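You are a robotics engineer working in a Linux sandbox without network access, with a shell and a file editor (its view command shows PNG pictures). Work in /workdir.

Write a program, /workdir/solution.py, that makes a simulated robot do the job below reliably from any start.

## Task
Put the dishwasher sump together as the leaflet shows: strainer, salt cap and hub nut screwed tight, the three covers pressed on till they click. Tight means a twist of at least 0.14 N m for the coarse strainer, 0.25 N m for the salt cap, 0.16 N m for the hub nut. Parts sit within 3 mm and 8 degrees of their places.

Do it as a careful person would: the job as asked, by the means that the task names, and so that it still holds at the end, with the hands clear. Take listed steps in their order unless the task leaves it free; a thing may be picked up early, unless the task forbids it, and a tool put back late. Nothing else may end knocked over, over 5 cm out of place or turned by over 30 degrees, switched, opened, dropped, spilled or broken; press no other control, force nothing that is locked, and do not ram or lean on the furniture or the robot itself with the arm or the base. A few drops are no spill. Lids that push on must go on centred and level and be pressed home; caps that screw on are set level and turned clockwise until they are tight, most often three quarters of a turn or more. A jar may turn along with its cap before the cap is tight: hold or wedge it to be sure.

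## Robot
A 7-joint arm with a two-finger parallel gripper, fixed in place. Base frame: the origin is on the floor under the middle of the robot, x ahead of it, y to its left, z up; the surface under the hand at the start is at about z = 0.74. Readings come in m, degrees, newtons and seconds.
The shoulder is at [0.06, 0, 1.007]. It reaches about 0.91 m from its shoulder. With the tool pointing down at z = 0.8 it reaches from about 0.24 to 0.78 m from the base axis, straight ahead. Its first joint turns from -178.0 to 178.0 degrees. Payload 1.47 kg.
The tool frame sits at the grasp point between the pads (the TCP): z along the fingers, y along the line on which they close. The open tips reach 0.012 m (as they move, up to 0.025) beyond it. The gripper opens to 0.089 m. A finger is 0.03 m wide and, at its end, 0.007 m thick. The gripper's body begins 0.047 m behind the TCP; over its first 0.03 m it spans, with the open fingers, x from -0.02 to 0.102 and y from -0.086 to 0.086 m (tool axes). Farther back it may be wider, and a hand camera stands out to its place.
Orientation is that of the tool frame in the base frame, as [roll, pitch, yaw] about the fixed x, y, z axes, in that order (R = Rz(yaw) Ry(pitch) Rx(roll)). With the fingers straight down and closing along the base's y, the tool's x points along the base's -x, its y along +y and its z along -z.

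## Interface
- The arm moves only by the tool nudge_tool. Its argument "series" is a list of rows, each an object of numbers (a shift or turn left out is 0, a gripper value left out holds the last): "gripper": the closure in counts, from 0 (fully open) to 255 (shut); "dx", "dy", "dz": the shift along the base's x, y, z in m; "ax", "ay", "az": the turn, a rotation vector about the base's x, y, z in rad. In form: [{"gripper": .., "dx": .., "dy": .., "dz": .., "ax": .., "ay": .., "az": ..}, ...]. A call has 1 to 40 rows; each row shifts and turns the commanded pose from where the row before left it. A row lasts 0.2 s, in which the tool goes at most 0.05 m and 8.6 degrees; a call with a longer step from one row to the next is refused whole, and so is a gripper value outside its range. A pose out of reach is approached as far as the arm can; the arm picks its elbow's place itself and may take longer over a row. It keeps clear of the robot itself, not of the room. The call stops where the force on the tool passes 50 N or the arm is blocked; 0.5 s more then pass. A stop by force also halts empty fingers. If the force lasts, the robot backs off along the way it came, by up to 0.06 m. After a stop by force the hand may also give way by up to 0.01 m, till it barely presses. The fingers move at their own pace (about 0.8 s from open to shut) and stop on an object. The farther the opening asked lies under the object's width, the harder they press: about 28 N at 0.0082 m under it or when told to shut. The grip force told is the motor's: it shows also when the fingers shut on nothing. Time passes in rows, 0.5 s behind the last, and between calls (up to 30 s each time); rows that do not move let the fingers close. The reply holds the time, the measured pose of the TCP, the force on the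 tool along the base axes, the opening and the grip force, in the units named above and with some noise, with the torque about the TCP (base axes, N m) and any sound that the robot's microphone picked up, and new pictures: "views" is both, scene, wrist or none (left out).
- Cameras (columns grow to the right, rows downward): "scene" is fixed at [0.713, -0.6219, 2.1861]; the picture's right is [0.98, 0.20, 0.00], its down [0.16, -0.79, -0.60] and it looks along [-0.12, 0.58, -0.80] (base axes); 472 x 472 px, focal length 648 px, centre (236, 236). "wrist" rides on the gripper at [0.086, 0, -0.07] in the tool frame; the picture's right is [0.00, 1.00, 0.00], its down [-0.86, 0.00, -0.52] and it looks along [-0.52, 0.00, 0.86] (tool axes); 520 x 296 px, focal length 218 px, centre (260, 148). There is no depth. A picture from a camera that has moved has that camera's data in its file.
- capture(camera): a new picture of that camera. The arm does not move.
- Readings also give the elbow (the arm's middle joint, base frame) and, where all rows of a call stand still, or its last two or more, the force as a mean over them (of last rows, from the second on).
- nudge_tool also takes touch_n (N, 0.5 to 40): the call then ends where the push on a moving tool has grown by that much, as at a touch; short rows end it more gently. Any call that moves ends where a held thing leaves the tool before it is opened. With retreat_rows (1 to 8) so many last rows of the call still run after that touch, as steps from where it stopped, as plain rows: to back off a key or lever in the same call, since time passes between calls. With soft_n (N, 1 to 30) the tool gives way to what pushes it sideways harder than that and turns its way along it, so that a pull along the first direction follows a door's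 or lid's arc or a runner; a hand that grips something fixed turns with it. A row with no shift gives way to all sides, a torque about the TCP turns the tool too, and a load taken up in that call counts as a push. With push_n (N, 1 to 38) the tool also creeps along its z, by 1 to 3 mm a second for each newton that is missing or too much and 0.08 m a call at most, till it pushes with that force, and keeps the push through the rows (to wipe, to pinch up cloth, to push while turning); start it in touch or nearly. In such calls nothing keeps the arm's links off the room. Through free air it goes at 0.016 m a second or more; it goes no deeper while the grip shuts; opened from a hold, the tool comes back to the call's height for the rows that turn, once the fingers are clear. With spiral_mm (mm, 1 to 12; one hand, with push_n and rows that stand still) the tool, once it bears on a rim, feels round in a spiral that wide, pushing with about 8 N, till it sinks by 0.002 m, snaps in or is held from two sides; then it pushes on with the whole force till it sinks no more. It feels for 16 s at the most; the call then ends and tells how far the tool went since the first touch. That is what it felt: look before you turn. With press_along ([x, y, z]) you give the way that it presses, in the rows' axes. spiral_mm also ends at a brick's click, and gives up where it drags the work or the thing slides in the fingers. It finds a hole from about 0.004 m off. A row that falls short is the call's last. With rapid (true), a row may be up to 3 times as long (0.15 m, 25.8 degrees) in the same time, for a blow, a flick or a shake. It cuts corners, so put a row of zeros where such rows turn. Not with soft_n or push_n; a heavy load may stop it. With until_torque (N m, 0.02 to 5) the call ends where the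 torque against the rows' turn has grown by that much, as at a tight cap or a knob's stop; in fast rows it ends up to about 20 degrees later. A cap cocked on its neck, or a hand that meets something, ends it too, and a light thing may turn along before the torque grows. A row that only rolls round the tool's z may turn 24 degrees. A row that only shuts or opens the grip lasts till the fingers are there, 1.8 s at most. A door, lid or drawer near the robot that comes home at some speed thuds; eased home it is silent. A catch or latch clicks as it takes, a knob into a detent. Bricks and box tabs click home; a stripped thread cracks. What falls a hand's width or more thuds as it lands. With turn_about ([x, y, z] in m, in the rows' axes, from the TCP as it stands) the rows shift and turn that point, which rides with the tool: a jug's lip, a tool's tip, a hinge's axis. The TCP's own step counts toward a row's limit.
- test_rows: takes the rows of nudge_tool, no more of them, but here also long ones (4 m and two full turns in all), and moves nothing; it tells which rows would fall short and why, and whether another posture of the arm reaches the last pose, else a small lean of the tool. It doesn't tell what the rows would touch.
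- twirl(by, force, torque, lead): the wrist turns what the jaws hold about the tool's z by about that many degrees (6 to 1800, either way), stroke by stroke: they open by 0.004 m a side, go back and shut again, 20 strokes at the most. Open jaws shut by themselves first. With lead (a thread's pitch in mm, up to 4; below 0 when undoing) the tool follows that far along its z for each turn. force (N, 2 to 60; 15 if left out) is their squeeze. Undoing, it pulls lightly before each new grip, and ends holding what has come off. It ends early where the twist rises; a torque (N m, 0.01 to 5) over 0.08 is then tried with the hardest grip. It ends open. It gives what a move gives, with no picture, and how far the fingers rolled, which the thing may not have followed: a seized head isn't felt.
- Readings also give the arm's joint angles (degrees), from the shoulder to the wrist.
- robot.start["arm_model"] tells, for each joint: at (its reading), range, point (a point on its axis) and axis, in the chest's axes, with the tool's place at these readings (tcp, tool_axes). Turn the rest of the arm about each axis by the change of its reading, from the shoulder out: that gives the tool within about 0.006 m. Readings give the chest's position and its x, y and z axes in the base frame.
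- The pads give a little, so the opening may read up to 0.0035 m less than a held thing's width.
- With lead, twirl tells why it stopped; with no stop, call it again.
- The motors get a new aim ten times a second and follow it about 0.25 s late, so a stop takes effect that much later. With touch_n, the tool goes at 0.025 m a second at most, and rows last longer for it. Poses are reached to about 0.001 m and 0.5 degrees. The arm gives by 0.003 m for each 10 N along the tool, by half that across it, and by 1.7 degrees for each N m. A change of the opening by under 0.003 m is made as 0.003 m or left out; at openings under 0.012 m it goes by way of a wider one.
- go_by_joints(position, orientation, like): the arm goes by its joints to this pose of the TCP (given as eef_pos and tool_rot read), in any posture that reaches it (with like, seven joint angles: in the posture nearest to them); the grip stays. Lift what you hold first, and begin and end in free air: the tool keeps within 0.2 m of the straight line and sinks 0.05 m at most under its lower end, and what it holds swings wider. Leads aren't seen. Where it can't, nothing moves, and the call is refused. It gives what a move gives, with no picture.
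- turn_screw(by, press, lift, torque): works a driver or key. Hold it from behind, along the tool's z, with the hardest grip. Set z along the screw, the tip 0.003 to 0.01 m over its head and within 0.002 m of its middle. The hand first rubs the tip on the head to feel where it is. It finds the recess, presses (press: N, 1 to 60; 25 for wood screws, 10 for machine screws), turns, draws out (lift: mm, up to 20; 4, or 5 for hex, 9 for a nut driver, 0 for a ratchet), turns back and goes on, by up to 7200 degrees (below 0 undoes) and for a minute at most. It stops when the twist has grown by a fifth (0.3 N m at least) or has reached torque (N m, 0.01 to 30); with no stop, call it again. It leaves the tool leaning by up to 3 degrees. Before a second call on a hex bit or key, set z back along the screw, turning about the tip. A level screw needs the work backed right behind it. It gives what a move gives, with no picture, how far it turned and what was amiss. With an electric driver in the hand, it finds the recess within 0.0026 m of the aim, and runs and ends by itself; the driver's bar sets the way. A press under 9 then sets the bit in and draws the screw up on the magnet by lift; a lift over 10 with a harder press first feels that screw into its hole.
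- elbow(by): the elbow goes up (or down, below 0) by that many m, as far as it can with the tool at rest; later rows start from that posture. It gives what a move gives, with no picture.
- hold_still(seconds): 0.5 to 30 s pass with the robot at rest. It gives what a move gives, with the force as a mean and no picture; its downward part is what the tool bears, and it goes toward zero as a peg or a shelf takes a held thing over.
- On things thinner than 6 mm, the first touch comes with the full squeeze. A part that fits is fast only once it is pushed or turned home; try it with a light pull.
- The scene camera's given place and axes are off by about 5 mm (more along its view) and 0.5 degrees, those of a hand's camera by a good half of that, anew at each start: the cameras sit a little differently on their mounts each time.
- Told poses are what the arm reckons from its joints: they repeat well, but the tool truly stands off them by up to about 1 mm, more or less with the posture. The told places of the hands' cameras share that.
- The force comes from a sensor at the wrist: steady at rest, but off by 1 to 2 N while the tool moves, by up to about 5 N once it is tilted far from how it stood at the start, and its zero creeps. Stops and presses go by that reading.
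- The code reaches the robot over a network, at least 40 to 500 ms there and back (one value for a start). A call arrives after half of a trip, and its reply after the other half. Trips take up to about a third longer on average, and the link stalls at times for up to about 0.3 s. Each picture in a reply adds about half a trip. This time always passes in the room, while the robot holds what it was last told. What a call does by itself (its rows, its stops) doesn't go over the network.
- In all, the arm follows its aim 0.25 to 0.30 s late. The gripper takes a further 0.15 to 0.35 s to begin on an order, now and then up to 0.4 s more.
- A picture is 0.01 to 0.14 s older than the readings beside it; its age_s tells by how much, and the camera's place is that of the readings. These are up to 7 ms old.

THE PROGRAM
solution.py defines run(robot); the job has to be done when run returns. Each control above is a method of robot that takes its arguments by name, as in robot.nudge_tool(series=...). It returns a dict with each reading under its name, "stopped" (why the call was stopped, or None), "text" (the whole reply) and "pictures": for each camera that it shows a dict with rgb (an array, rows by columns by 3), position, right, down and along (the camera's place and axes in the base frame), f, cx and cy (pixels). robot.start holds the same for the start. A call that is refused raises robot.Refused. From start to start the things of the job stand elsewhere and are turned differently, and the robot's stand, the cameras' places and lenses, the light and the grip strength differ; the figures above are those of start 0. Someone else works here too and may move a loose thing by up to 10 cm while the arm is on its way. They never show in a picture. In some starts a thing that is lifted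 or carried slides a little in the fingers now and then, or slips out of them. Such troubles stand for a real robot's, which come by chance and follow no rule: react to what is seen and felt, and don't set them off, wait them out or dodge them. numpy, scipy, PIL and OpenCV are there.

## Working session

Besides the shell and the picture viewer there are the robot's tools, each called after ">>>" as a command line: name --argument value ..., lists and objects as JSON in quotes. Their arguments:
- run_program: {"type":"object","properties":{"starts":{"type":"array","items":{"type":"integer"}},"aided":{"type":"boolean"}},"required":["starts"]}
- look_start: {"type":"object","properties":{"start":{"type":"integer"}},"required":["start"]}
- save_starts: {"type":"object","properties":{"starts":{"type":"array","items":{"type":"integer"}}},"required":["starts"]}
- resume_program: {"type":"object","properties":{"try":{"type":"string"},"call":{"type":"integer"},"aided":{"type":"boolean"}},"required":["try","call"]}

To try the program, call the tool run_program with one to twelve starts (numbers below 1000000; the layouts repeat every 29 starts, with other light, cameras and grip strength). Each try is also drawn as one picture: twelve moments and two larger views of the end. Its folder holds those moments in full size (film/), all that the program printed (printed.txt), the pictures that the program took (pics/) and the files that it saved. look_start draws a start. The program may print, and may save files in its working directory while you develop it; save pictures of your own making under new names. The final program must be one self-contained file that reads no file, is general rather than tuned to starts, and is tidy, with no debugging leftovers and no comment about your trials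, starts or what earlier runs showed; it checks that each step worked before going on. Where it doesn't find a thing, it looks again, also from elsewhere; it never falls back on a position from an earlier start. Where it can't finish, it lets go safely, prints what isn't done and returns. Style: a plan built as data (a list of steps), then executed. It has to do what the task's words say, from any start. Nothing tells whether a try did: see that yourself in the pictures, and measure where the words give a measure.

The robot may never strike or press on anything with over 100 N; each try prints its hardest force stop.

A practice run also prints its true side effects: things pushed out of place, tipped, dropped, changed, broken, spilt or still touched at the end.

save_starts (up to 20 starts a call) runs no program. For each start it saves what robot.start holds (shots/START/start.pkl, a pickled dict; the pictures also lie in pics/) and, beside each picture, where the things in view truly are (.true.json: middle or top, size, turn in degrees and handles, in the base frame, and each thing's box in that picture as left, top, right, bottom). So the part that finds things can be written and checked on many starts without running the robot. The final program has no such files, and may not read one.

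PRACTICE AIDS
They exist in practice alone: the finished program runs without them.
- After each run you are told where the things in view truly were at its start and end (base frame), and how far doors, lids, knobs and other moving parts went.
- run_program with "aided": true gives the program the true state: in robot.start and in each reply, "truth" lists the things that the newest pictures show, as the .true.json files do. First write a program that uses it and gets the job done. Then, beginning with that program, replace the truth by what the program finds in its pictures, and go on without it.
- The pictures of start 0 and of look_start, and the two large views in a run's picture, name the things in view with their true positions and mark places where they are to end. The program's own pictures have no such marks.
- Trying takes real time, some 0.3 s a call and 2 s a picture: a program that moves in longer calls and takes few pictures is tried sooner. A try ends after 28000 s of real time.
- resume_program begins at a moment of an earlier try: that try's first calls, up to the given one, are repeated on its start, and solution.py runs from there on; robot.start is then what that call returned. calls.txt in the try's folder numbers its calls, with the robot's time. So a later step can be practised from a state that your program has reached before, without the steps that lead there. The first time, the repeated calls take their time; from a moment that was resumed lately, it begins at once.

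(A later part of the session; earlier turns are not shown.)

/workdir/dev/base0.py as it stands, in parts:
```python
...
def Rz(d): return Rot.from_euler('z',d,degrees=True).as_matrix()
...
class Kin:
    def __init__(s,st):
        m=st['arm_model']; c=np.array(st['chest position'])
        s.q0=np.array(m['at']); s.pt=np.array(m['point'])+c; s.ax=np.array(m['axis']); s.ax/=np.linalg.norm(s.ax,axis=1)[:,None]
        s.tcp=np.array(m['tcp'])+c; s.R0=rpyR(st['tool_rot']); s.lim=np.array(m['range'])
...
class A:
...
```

```bash
cd /workdir; ls runs; head -40 runs/005*/printed.txt; grep -c . runs/005*/calls.txt; grep -E "skip|refus|no ik" runs/005*/printed.txt
```

```text
003_start2
004_start2
005_start14
jgo [0.5851 0.4291 0.99  ] err [ 0.7 -0.6 -0.3] 0.2 None [40.8, 52.6, -4.8, 34.8, 3.8, 92.9, -6.9] 3.1
go [0.5851 0.4291 0.9427] err [-1.1  0.5  0.2] 0.3 None [39.0, 47.0, 0.9, 52.3, -0.9, 80.5, -5.4] 4.5
go [0.584  0.4296 0.99  ] err [0.7 0.  0. ] 0.0 None [39.0, 51.0, 1.0, 37.6, -1.0, 91.2, -5.5] 5.7
jgo [0.4683 0.4496 0.99  ] err [0.1 0.2 0.5] 0.0 None [46.2, 27.1, 2.1, 76.8, -1.0, 76.1, -66.7] 7.7
go [0.4683 0.4496 0.9427] err [-0.1 -0.2 -0.3] 0.0 None [45.8, 28.0, 2.5, 83.3, -1.3, 68.7, -66.5] 8.9
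go [0.4682 0.4494 0.99  ] err [-0.4  0.  -0.6] 0.0 None [45.6, 26.9, 3.0, 77.2, -1.4, 75.9, -66.5] 10.2
jgo [0.4091 0.347  0.99  ] err [-0.5 -0.9 -0.6] 0.22 None [40.1, 3.3, 4.8, 109.4, -0.3, 67.3, -140.2] 12.4
go [0.4091 0.347  0.9427] err [-0.3  0.3  0.5] 0.1 None [39.9, 5.6, 5.2, 114.3, -0.5, 60.1, -139.8] 13.6
go [0.4088 0.3473 0.99  ] err [1.3 0.1 0.8] 0.1 None [39.5, 3.6, 5.5, 108.8, -0.3, 67.5, -140.0] 14.8
jgo [0.6056 0.3123 0.99  ] err [ 0.1 -0.7  0.4] 0.2 None [31.3, 32.6, -2.5, 68.3, 1.6, 79.3, 53.9] 19.4
go [0.6056 0.3123 0.9427] err [-0.3  0.7 -0.3] 0.36 None [29.9, 32.9, 0.2, 75.7, -0.5, 71.4, 55.1] 20.6
go [0.6053 0.313  0.99  ] err [ 0.6  0.3 -0.4] 0.14 None [29.9, 32.5, 0.2, 68.5, -0.5, 78.9, 55.1] 21.9
jgo [0.503  0.2531 0.99  ] err [-0.3  0.3 -0.2] 0.22 None [30.6, 6.8, -0.8, 105.0, 0.0, 68.0, 125.0] 24.1
go [0.503  0.2531 0.9427] err [ 0.3 -0.8  0.3] 0.14 None [30.3, 8.9, -0.7, 110.2, 0.0, 60.9, 124.7] 25.3
go [0.5033 0.2523 0.99  ] err [-0.3 -0.2  0.3] 0.2 None [30.2, 6.9, -0.6, 104.7, 0.0, 68.5, 124.7] 26.6
jgo [0.4139 0.4064 0.99  ] err [ 0.3  0.1 -0.3] 0.22 None [46.4, 12.7, 2.8, 97.4, -0.6, 70.1, 4.5] 29.7
go [0.4139 0.4064 0.8483] err [-0.5  0.3 -0.1] 0.36 None [49.0, 20.9, 0.1, 110.2, -0.3, 48.9, 3.9] 31.3
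go [0.4882 0.3322 0.8483] err [ 0.  -0.3  0.2] 0.37 None [39.9, 21.3, -2.4, 109.6, 1.6, 48.9, -8.3] 32.9
go [0.5624 0.2579 0.8483] err [-0.4 -0.8 -0.4] 0.14 None [31.3, 25.5, -4.8, 103.5, 2.5, 51.2, -19.4] 34.4
go [0.6367 0.3322 0.8483] err [ 0.2  1.6 -0.2] 0.17 None [32.2, 46.4, -3.3, 68.9, 2.5, 64.9, -16.1] 35.8
go [0.6369 0.3338 0.99  ] err [-0.2 -1.2  0.5] 0.1 None [31.4, 44.8, -2.8, 48.3, 1.8, 87.0, -15.7] 37.5
jgo [0.4882 0.4807 0.99  ] err [ 1.6 -0.7 -0.7] 0.17 None [48.1, 37.1, 0.2, 61.2, -0.2, 81.8, 3.4] 39.4
go [0.4882 0.4807 0.8483] err [-1.   1.4  1.5] 0.17 None [47.7, 40.7, 0.9, 78.4, -0.5, 60.9, 3.8] 41.8
go [0.4872 0.4821 0.99  ] err [-0.9 -0.5 -1.1] 0.1 None [47.5, 36.6, 1.6, 62.2, -0.8, 81.2, 4.0] 43.6
jgo [0.5455 0.3895 0.99  ] err [-0.  -0.3 -0.4] 0.22 None [38.5, 30.9, 0.2, 71.1, 0.1, 78.1, -6.3] 44.6
go [0.5455 0.3895 0.9112] err [0.1 0.7 0.2] 0.1 None [38.4, 32.6, 0.5, 81.2, -0.3, 66.2, -6.0] 45.8
go [0.5456 0.3902 0.99  ] err [-0.3 -0.4  0.7] 0.1 None [38.2, 30.8, 0.9, 71.1, -0.5, 78.1, -5.9] 47.1
jgo [0.3967 0.4049 0.99  ] err [0.3 0.3 0.1] 0.3 None [46.9, 9.9, 3.6, 101.0, -0.6, 68.8, -94.3] 49.6
go [0.3967 0.4049 0.8483] err [-0.1 -0.4 -0.4] 0.25 None [48.5, 18.9, 1.9, 113.1, -1.0, 48.1, -94.0] 51.2
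go [0.4709 0.3307 0.8483] err [ 0.1 -0.5  0. ] 0.14 None [39.4, 19.0, -0.7, 112.9, 0.3, 48.1, -106.5] 52.6
go [0.5452 0.2564 0.8483] err [-0.5  0.4  0. ] 0.14 None [30.6, 22.7, -2.9, 107.5, 1.4, 49.9, -118.1] 54.2
go [0.6194 0.3307 0.8483] err [ 0.1 -0.2 -0.3] 0.22 None [32.9, 42.3, -3.3, 75.9, 2.5, 62.0, -115.8] 55.7
go [0.6195 0.3305 0.99  ] err [-0.1 -0.2  0.5] 0.2 None [31.7, 38.8, -2.1, 58.3, 1.3, 83.0, -115.1] 57.5
jgo [0.4709 0.4791 0.99  ] err [-0.   0.5 -0.1] 0.17 None [47.8, 33.4, 2.6, 67.2, -1.5, 79.6, -94.9] 58.9
go [0.4709 0.4791 0.8483] err [ 0.3 -0.6 -0.3] 0.14 None [48.5, 38.0, 1.1, 83.1, -0.8, 59.0, -95.3] 60.5
go [0.4712 0.4785 0.99  ] err [-0.2 -0.1  0.8] 0.1 None [47.7, 33.1, 2.6, 67.4, -1.4, 79.5, -95.0] 62.1
jgo [0.5418 0.3892 0.99  ] err [-0.1  0.1 -0.2] 0.14 None [38.0, 30.2, 1.3, 72.1, -0.6, 77.8, -105.9] 63.1
go [0.5418 0.3892 0.9112] err [-0.1 -0.6 -0.3] 0.14 None [37.5, 31.9, 1.9, 82.3, -1.1, 65.9, -105.5] 64.3
go [0.5417 0.3886 0.99  ] err [-0.1  0.6  0.7] 0.1 None [37.1, 30.1, 2.7, 72.1, -1.4, 77.8, -105.4] 65.6
jgo [0.4124 0.3892 0.99  ] err [ 0.4 -0.2  0.8] 0.3 None [50.1, 10.0, -2.4, 100.7, 0.4, 69.5, 102.3] 70.4
89
skip valve ball
skip valve cap
```

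```bash
cd /workdir; cat > dev/vw.py <<'E'
import cv2,numpy as np,pickle
def sheet(ims,cols,path):
    h=max(i.shape[0] for i in ims);w=max(i.shape[1] for i in ims)
    ims=[cv2.copyMakeBorder(i,0,h-i.shape[0],0,w-i.shape[1],0) for i in ims]
    while len(ims)%cols: ims.append(np.zeros_like(ims[0]))
    cv2.imwrite(path,np.vstack([np.hstack(ims[r:r+cols]) for r in range(0,len(ims),cols)]))
def up(rgb,k,box=None,gain=1.,txt=''):
    im=rgb[...,::-1]
    if box is not None: im=im[max(0,box[1]):box[3],max(0,box[0]):box[2]]
    im=cv2.resize(np.clip(im*float(gain),0,255).astype(np.uint8),None,fx=k,fy=k,interpolation=cv2.INTER_CUBIC)
    if txt: cv2.putText(im,txt,(4,16),0,0.55,(0,255,255),1)
    return im
E
python - <<'E'
import sys;sys.path.insert(0,'dev')
from vw import *
L=pickle.load(open('runs/005_start14/log.pkl','rb'))
print([(i,o['tag']) for i,o in enumerate(L)])
sheet([up(o['pictures']['wrist']['rgb'],1.8,txt=o['tag']) for o in L[:4]],2,'v/a.png')
sheet([up(o['pictures']['wrist']['rgb'],3,(200,90,320,240),1.5,txt=o['tag']) for o in L[5:17]],6,'v/b.png')
E
```

```text
[(0, 'sump'), (1, 'sump'), (2, 'sump'), (3, 'sump'), (4, 'sump'), (5, 'filter'), (6, 'pump'), (7, 'salt'), (8, 'float'), (9, 'valve'), (10, 'tower'), (11, 'filter'), (12, 'pump'), (13, 'salt'), (14, 'float'), (15, 'valve'), (16, 'tower'), (17, 'filter'), (18, 'pump'), (19, 'salt'), (20, 'float'), (21, 'valve'), (22, 'tower'), (23, 'valve ball'), (24, 'pump impeller'), (25, 'pump impeller'), (26, 'mesh filter'), (27, 'mesh filter'), (28, 'flood float'), (29, 'flood float'), (30, 'salt cap seal'), (31, 'salt cap seal'), (32, 'bearing ring'), (33, 'bearing ring'), (34, 'spray arm'), (35, 'thrust washer'), (36, 'valve cap'), (37, 'pump cover'), (38, 'pump cover'), (39, 'coarse strainer'), (40, 'float dome'),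 (41, 'salt cap'), (42, 'salt cap'), (43, 'hub nut')]
```

View /workdir/v/a.png

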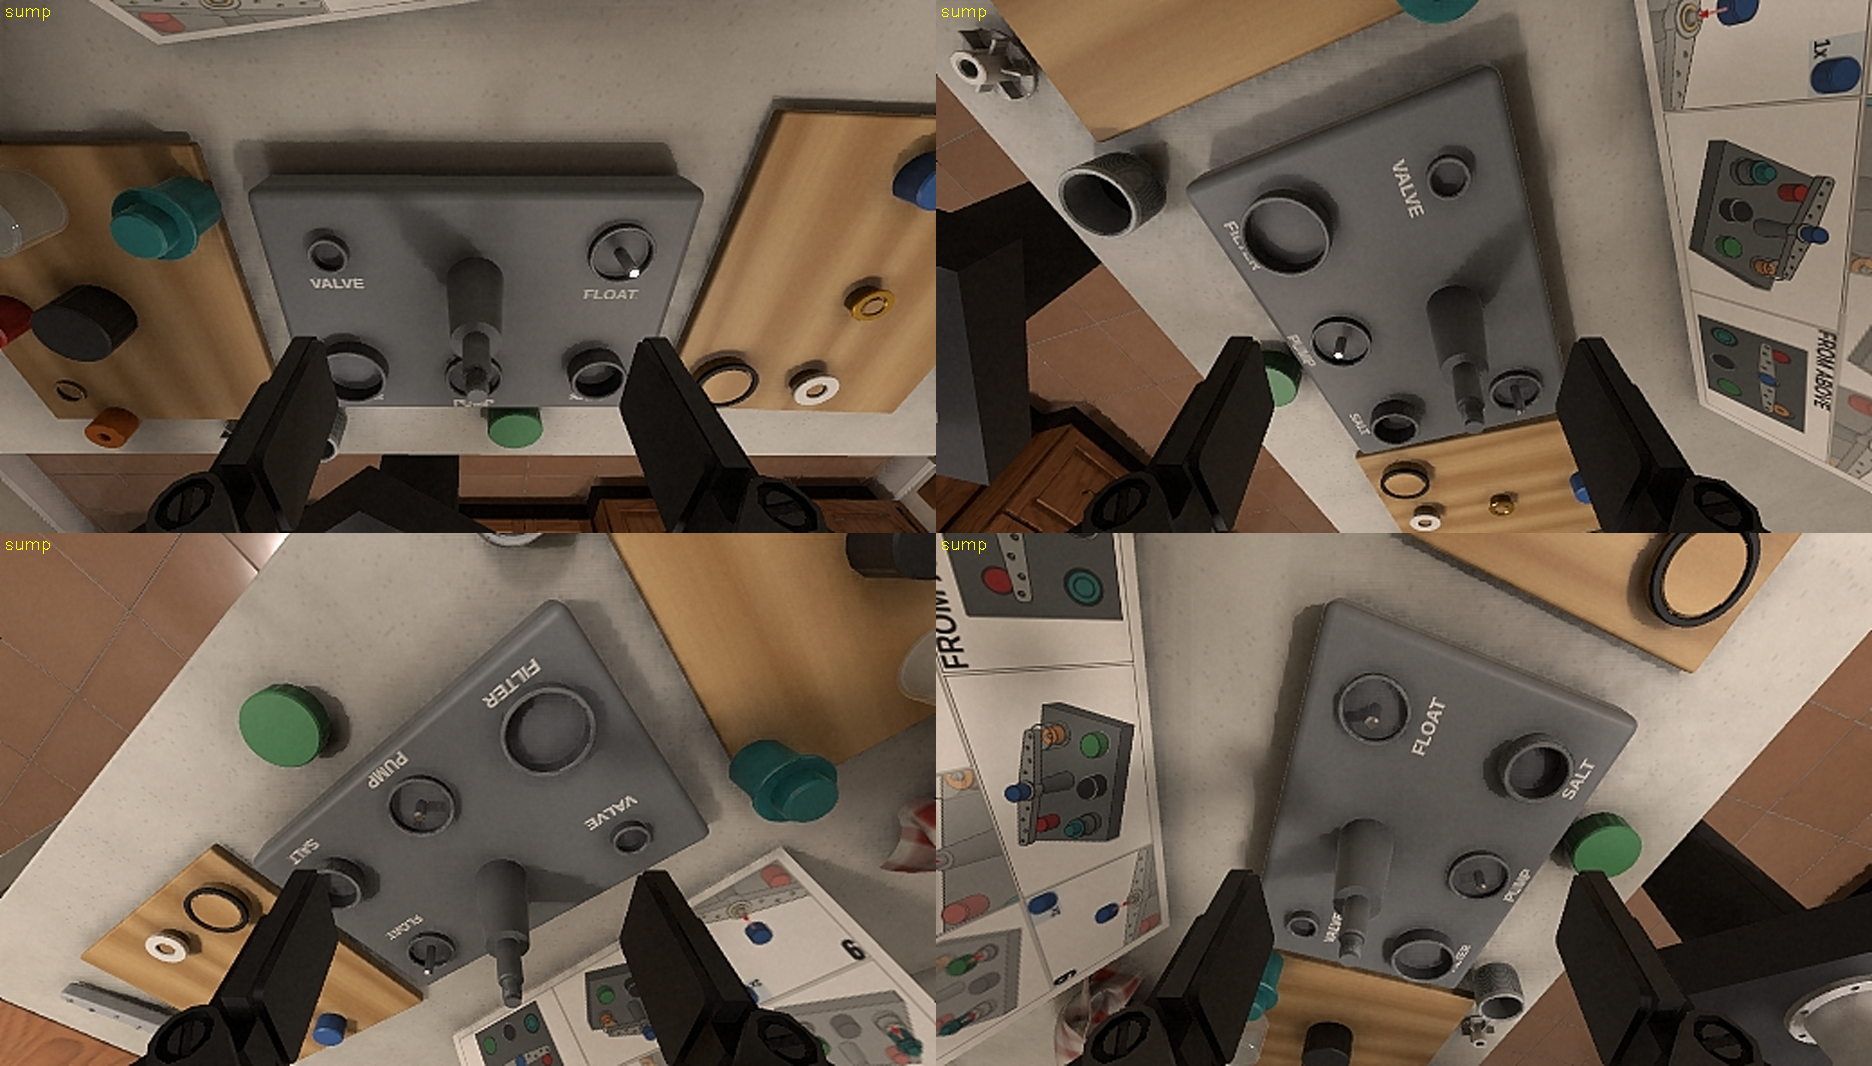

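View /workdir/v/b.png

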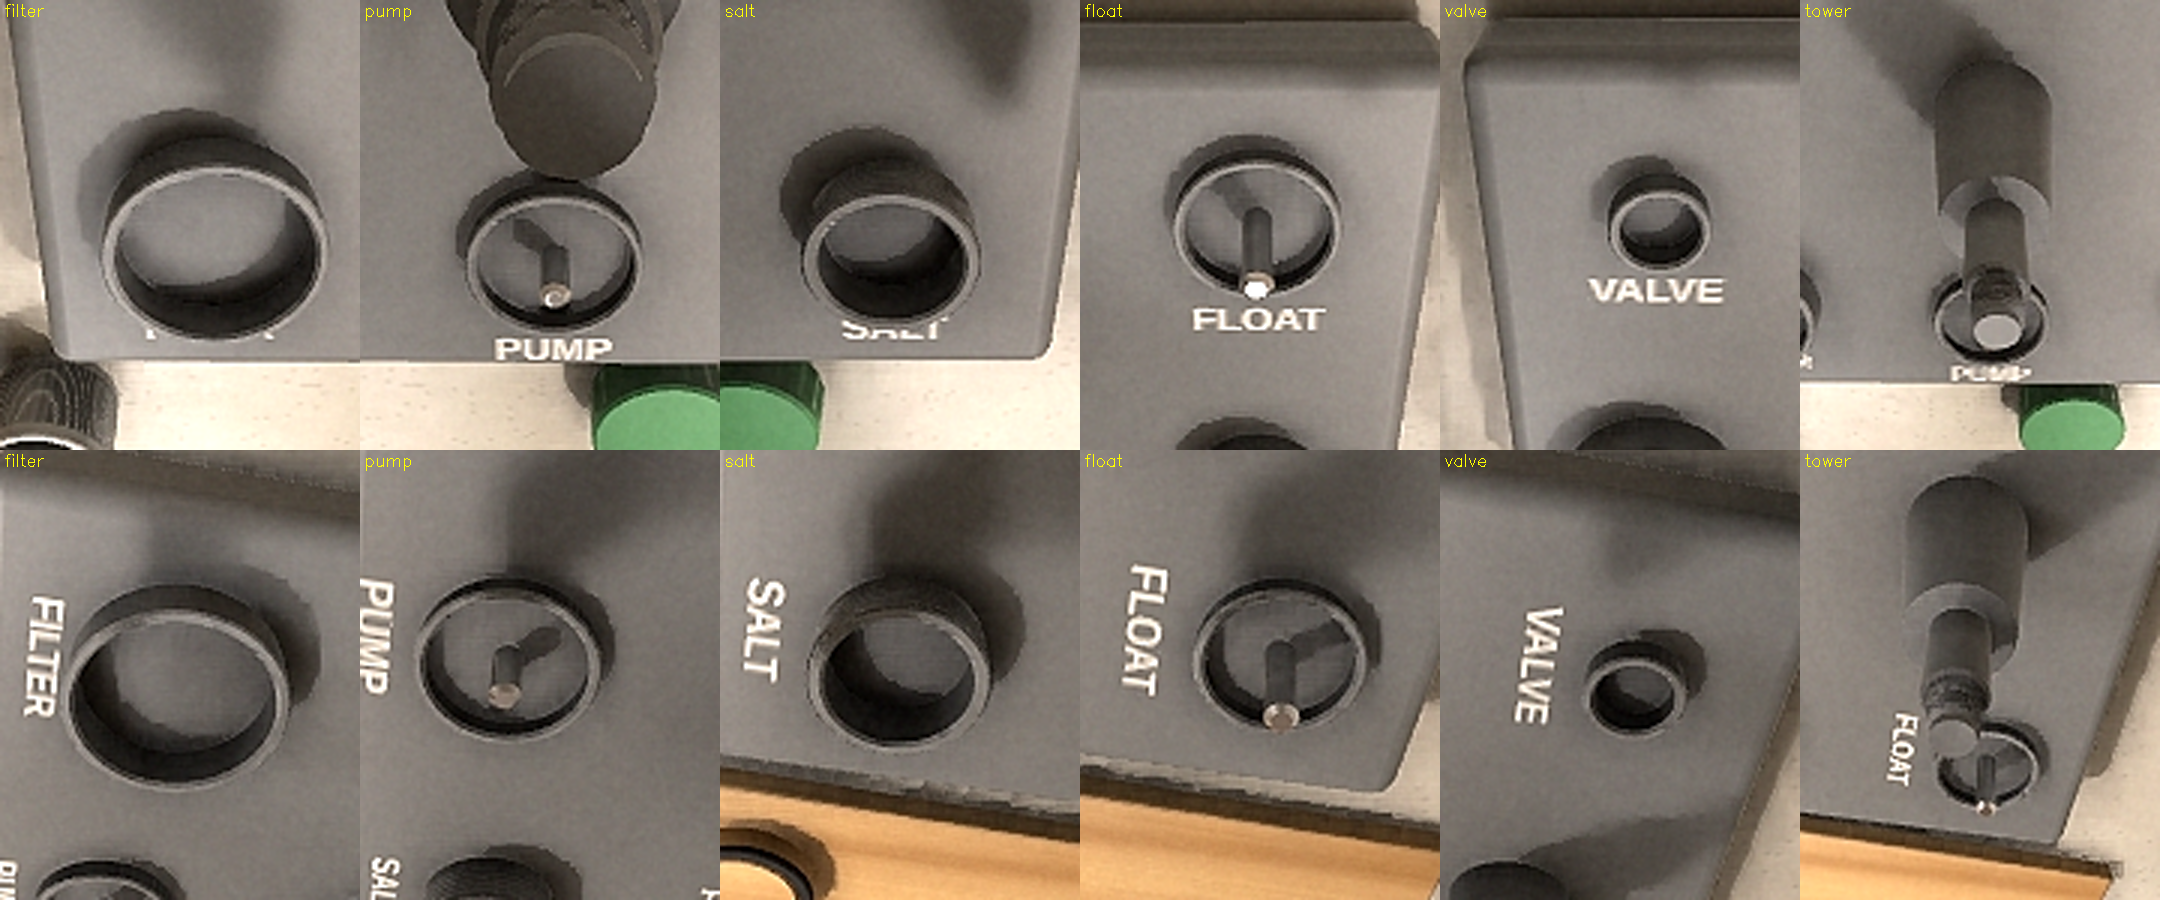

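```bash
cd /workdir; python - <<'E'
import sys;sys.path.insert(0,'dev')
from vw import *
L=pickle.load(open('runs/005_start14/log.pkl','rb'))
sheet([up(o['pictures']['wrist']['rgb'],2.7,(195,100,325,235),1.3,txt=o['tag']) for o in L[23:] if o['tag']!='spray arm'],5,'v/b.png')
sheet([up(L[i]['pictures']['wrist']['rgb'],1.8) for i in (34,40)],2,'v/a.png')
E
```

```text
(no output)
```

View /workdir/v/b.png

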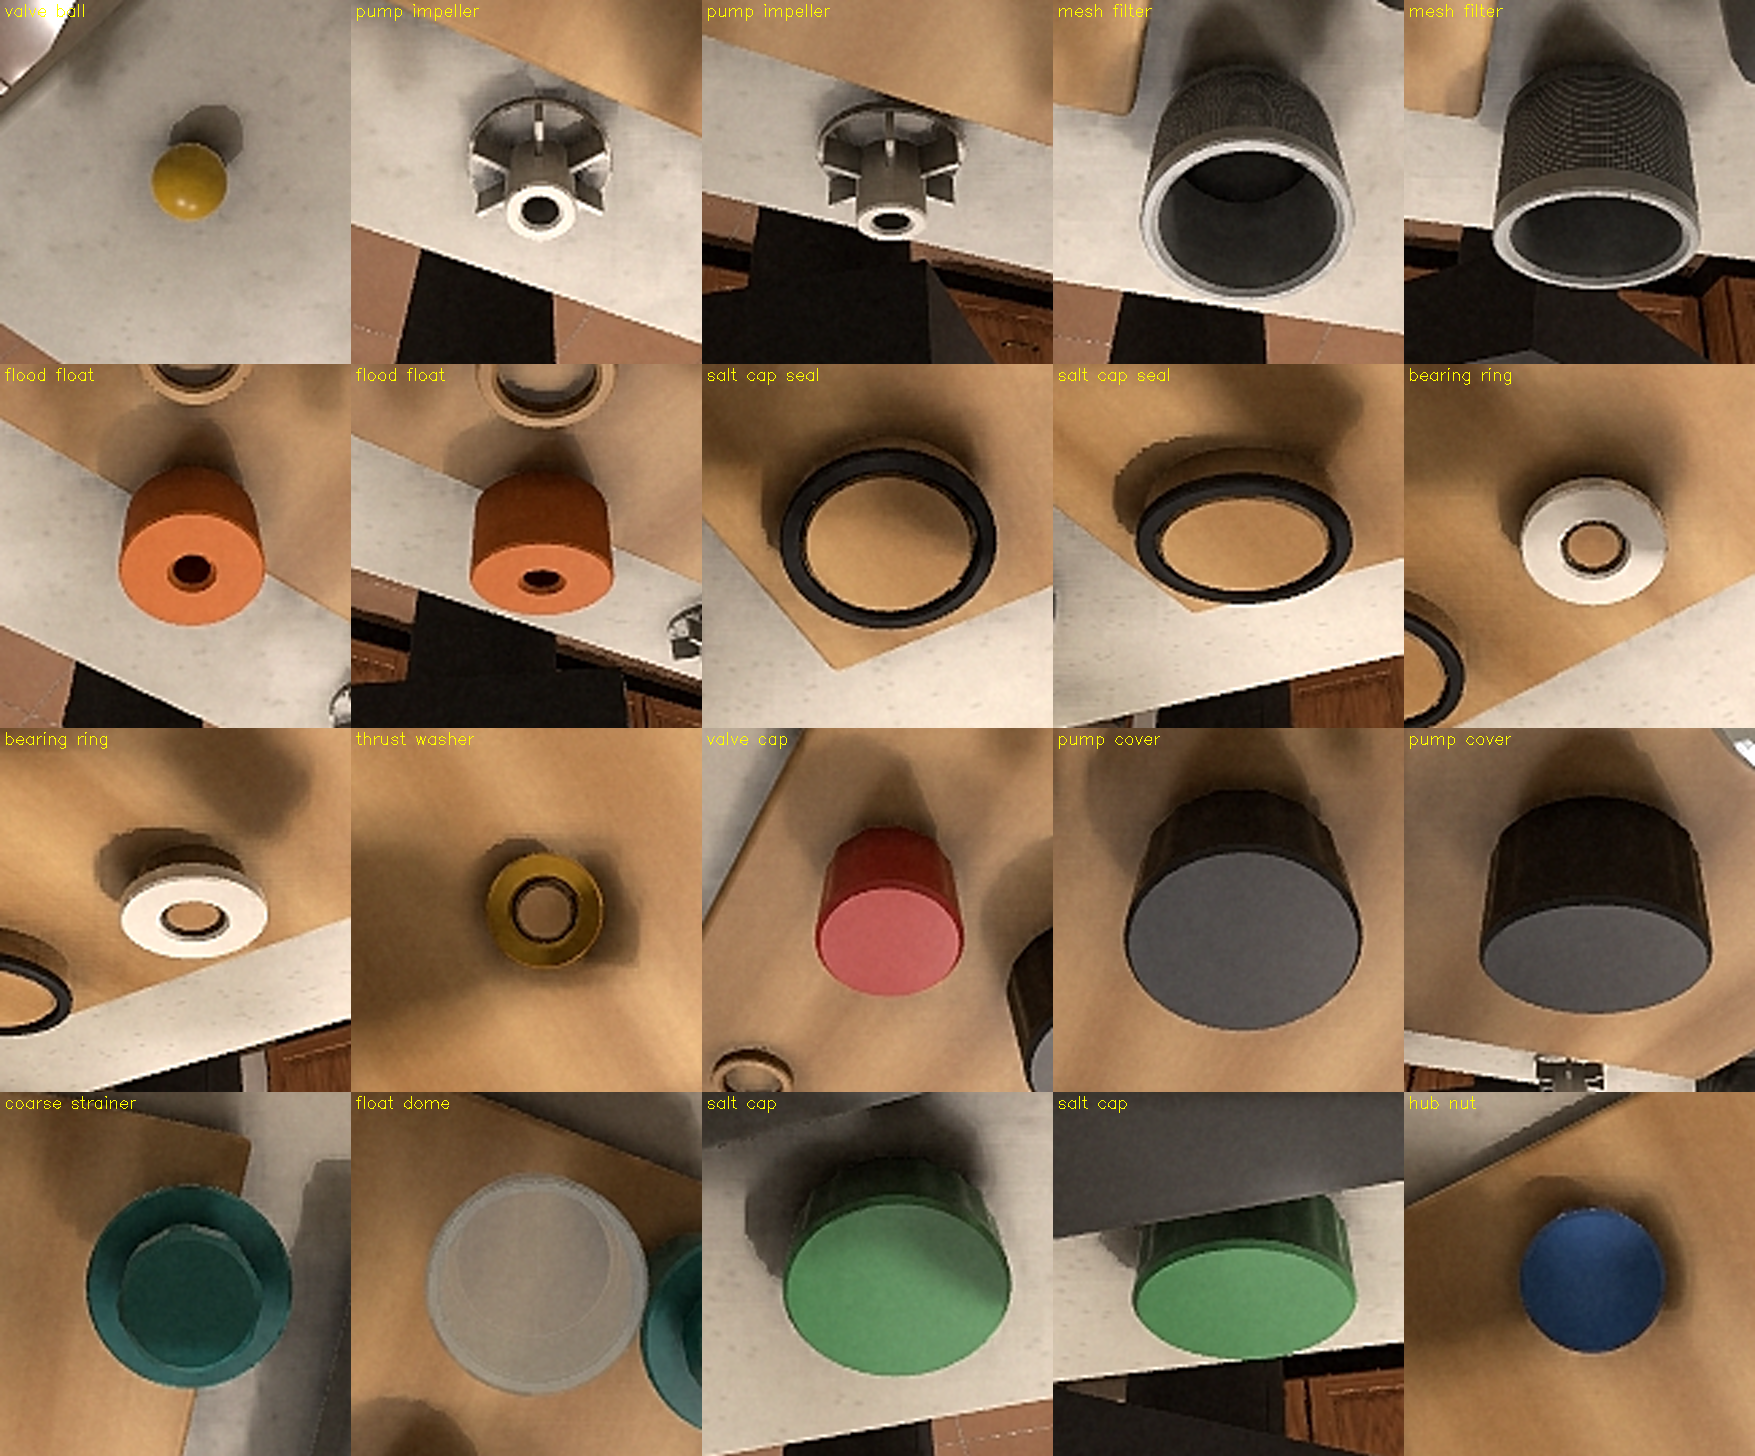

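View /workdir/v/a.png

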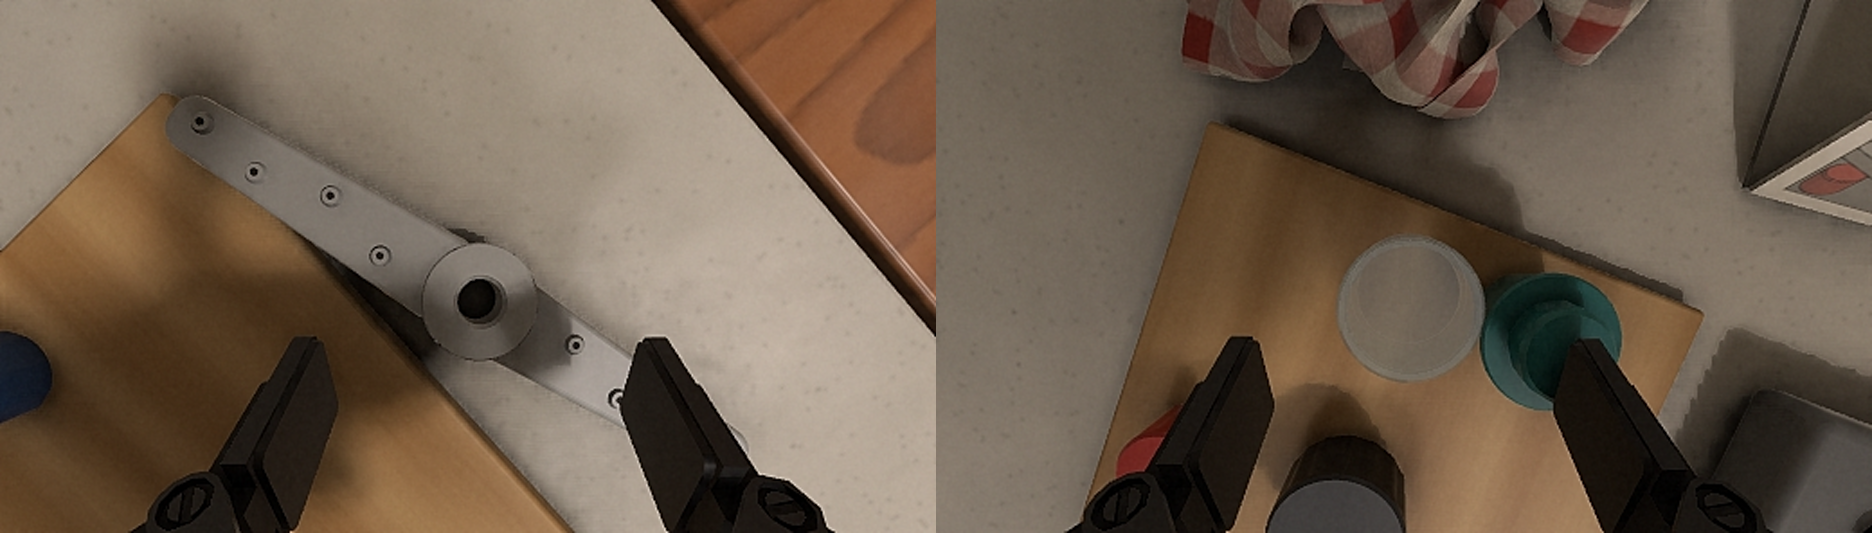

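```bash
cd /workdir; cat > dev/meas.py <<'E'
import sys;sys.path.insert(0,'/workdir/dev')
from vw import *
from base0 import *
from scipy.optimize import least_squares
class V:
    def __init__(s,o):
        p=o['pictures']['wrist']; s.rgb=p['rgb']; s.im=cv2.GaussianBlur(p['rgb'].astype(np.float32),(0,0),0.6)
        s.c0=np.array(p['position']); s.A0=np.array([p['right'],p['down'],p['along']]); s.f0=p['f']; s.o=o; s.cal(np.zeros(10))
    def cal(s,c):
        s.c=s.c0+c[:3]@s.A0; s.A=cv2.Rodrigues(np.array(c[3:6]))[0]@s.A0; s.f=s.f0*(1+c[6]); s.k=c[7]; s.pp=np.array([260,148])+c[8:10]
    def pr(s,P):
        q=(P-s.c)@s.A.T; u=q[...,:2]/q[...,2:]; u=u*(1+s.k*(u*u).sum(-1,keepdims=True)); return u*s.f+s.pp-0.5
    def samp(s,uv):
        return cv2.remap(s.im,uv[...,0].astype(np.float32),uv[...,1].astype(np.float32),cv2.INTER_CUBIC,borderMode=cv2.BORDER_REPLICATE)
    def free(s,uv):
        u,v=uv[:,0],uv[:,1]
        return (u>5)&(u<514)&(v>5)&(v<290)&~((v>180)&(np.abs(np.abs(u-260)-125)<62))
def edges(v,uv,n,pol,rad):
    t=np.arange(-rad-1,rad+1.01,0.25); I=v.samp(uv[:,None]+t[None,:,None]*n[:,None])
    d=I[:,4:]-I[:,:-4]; t=t[2:-2]
    g=np.where(pol[:,None]==0,np.linalg.norm(d,axis=2)/1.73,d.mean(2)*pol[:,None])
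    k=np.argmax(g*np.exp(-.5*(t/rad/1.2)**2),1); 
    i=np.arange(len(k))
    for _ in range(4):
        k=np.clip(k,1,len(t)-2); k=k+(g[i,k+1]>g[i,k])*1-(g[i,k-1]>g[i,k])*1
    ok=(k>0)&(k<len(t)-1); k=np.clip(k,1,len(t)-2)
    a,b,c=g[i,k-1],g[i,k],g[i,k+1]; off=t[k]+0.25*np.clip(0.5*(a-c)/np.minimum(a-2*b+c,-1e-6),-1,1)
    return off,np.clip(b,0,None)*ok
E
python - <<'E'
import sys;sys.path.insert(0,'dev')
from meas import *
L=pickle.load(open('runs/005_start14/log.pkl','rb'))
Q=Rz(-45);S=np.array([.512,.356,0])
ims=[]
for i in (1,2,3,4):
    v=V(L[i]);x,y=np.meshgrid(np.arange(-.17,.17,.0004),np.arange(.125,-.125,-.0004))
    P=np.stack([x,y,x*0+.78],-1)@Q.T+S
    im=np.clip(v.samp(v.pr(P))[...,::-1]*1.5,0,255).astype(np.uint8).copy()
    for k in range(-15,16,5):
        cv2.line(im,(int((k*.01+.17)/.0004),0),(int((k*.01+.17)/.0004),999),(0,255,0),1);cv2.line(im,(0,int((.125-k*.01)/.0004)),(999,int((.125-k*.01)/.0004)),(0,255,0),1)
    ims.append(im)
sheet(ims,2,'v/a.png')
E
```

```text
(no output)
```

View /workdir/v/a.png

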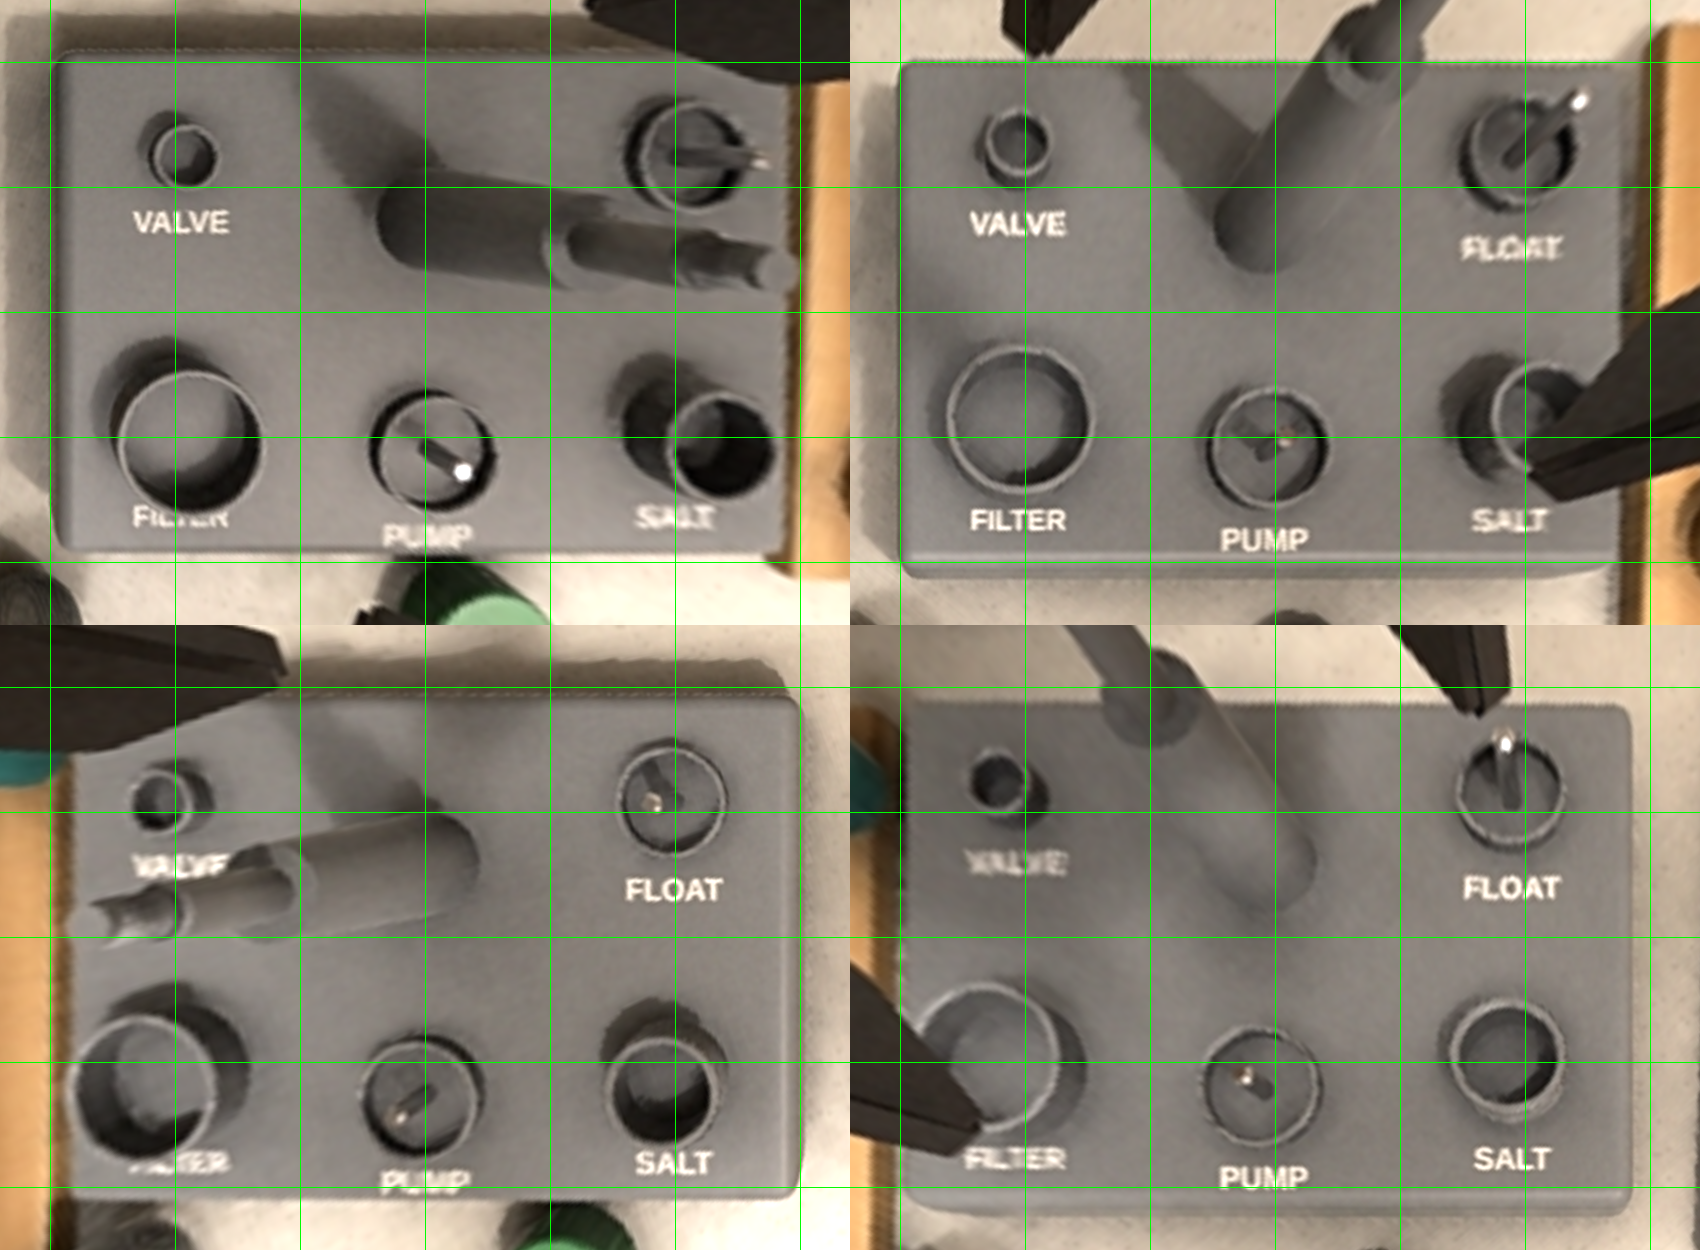

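```bash
cd /workdir; cat > dev/ba.py <<'E'
from meas import *
L=pickle.load(open('/workdir/runs/005_start14/log.pkl','rb'))
VS=[V(o) for o in L[:23]]
# name: x,y,z,r_out,r_in
st={'filter':[-.1,-.048,.796,.0285,.026],'pump':[0,-.058,.787,.024,.0215],'salt':[.1,-.048,.80,.021,.018],'valve':[-.1,.058,.79,.0135,.011],'float':[.1,.058,.787,.022,.0195],
 'top':[0,.032,.882,.0058,0],'shoulder':[0,.032,.84,.015,0],'pin1':[0,-.058,.802,.003,0],'pin2':[.1,.058,.814,.003,0]}
names=list(st); x=np.r_[np.zeros(10),np.array(list(st.values())).ravel()]
Q=Rz(-45);S=np.array([.512,.356,0]); th=np.linspace(0,2*np.pi,48,endpoint=False); E=np.c_[np.cos(th),np.sin(th),0*th]
def circ(x,j,k):
    g=x[10+5*j:15+5*j]; return (g[:3]+g[3+k]*E)@Q.T+S
def nrm(v,x,j,k):
    uv=v.pr(circ(x,j,k)); t=np.roll(uv,-1,0)-np.roll(uv,1,0); n=np.c_[t[:,1],-t[:,0]]; n/=np.linalg.norm(n,axis=1)[:,None]
    n*=np.sign(((uv-uv.mean(0))*n).sum()); return uv,n
for it,rad in enumerate([6,4,3,2,1.5,1.5,1.5,1.5]):
    obs=[]
    for v in VS:
        v.cal(x[:10])
        for j,nm in enumerate(names):
            if j>=5 and it<3: continue
            ks=(0,1) if j<5 else (0,)
            U=[nrm(v,x,j,k) for k in ks]
            if v.free(U[0][0]).mean()<.9 or np.linalg.norm(circ(x,j,0)[0]-v.c)>0.3: continue
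            sh=np.zeros(2)
            if it<2 or (j>=5 and it<5):
                R_=rad if j<5 else 5
                D=np.array([(a,b) for a in np.arange(-R_,R_+.1,.5) for b in np.arange(-R_,R_+.1,.5)]);sc=0
                for k,(uv,n) in enumerate(U):
                    d=(v.samp(uv[None]+D[:,None]+.5*n)-v.samp(uv[None]+D[:,None]-.5*n)).mean(2)*(2*k-1); sc=sc+np.tanh(d/10).sum(1)
                sh=D[np.argmax(sc)]
            for k,(uv,n) in enumerate(U):
                off,g=edges(v,uv+sh,n,np.full(len(uv),2*k-1),1.5); ok=g>4
                obs.append((v,j,k,ok,(uv+sh+n*off[:,None])[ok],n[ok],np.minimum(g[ok]/15,1)))
    def res(y):
        for v in VS: v.cal(y[:10])
        r=[w*((v.pr(circ(y,j,k)[ok])-t)*n).sum(1) for v,j,k,ok,t,n,w in obs]
        return np.concatenate(r+[(y-x)*10,y[6:10]*[1,1,.01,.01]*(1 if it>3 else 1e4)])
    s=least_squares(res,x,loss='soft_l1',f_scale=.3,x_scale=np.r_[[1e-3]*8,1,1,[1e-3]*(len(x)-10)],max_nfev=8); x=s.x
    print(it,np.median(abs(s.fun)),np.round(x[:10]*1000,2))
for j,nm in enumerate(names): print(nm,np.round(x[10+5*j:15+5*j]*1000,2))
print('per view',[ (round(float(np.mean(((v.pr(circ(x,j,k)[ok])-t)*n).sum(1)*n[:,0])*2),2),round(float(np.mean(((v.pr(circ(x,j,k)[ok])-t)*n).sum(1)*n[:,1])*2),2)) for v,j,k,ok,t,n,w in obs if k==1 and names[j]==v.o['tag']])
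np.save('/workdir/dev/cal14.npy',x[:10])
ims=[]
for v in VS[5:17]:
    im=up(v.rgb,3,gain=1.5)
    for j in range(len(names)):
        for k in (0,1):
            for p in v.pr(circ(x,j,k))[::2]: cv2.circle(im,tuple(((p+.5)*3-.5).round().astype(int).clip(-9999,9999)),1,(0,255,0),-1)
    ims.append(im[330:700,630:930])
sheet(ims,6,'/workdir/v/a.png')
E
cd dev; time python ba.py
```

```text
0 0.5758885321250296 [-3.5900e+00  6.9000e-01 -2.9400e+00  1.4000e-01  9.5000e-01  1.9000e-01
 -3.0000e-01 -4.0000e-02  7.6406e+02  1.0417e+02]
1 0.28276582824009633 [-3.1400e+00  3.8000e-01 -4.8700e+00 -2.3000e-01  2.4100e+00  9.0000e-01
 -1.6000e-01  1.0000e-02  1.6536e+02  1.0000e+00]
2 0.2584829124623661 [-1.960e+00 -1.541e+01  2.095e+01 -4.200e-01  8.610e+00  1.470e+00
  2.610e+00  1.000e-02  5.421e+01  8.000e-02]
3 0.2924521130576591 [-2.1700e+00 -1.5600e+01  2.1480e+01 -6.5000e-01  8.6200e+00  1.6100e+00
  1.8300e+00  1.0000e-02 -1.7385e+02  5.0000e-01]
4 0.2881383387477017 [  -2.04  -15.6    21.44   -0.79    9.28    1.62    1.51    1.25 -166.46
   -7.21]
5 0.26783393459550564 [  -2.15  -15.47   20.63   -0.99    8.71    1.67    3.95    3.55 -168.41
  -17.63]
6 0.2684177095975667 [  -2.18  -12.98   16.13   -1.01    8.59    1.68    5.23    5.14 -167.78
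  -28.79]
7 0.2681009456501666 [  -2.19  -12.36   14.93   -1.19    8.52    1.69    6.05    6.01 -165.91
  -38.75]
filter [-100.49  -51.22  769.59   28.6    25.89]
pump [-5.800e-01 -5.933e+01  7.625e+02  2.381e+01  2.156e+01]
salt [ 99.32 -51.19 771.83  21.63  18.76]
valve [-100.55   58.83  764.58   13.2    10.71]
float [ 99.52  58.61 762.53  21.86  19.72]
top [  1.91  30.95 890.29   4.51  -0.  ]
shoulder [ -2.    34.68 851.15  15.05   0.  ]
pin1 [  1.52 -57.71 811.7    5.09  -0.  ]
pin2 [101.9   54.99 815.59   2.97   0.  ]
per view [(-0.41, -0.09), (-0.28, 0.14), (-0.05, 0.43), (-0.15, 0.03), (0.1, -0.1), (-0.03, -0.2), (0.31, 0.06), (0.21, -0.06), (-0.05, -0.04), (0.17, 0.13), (0.05, 0.09), (0.22, 0.2), (-0.02, 0.14), (-0.1, 0.28), (0.22, 0.09)]
real	0m8.019s
user	0m11.269s
sys	0m0.246s
```

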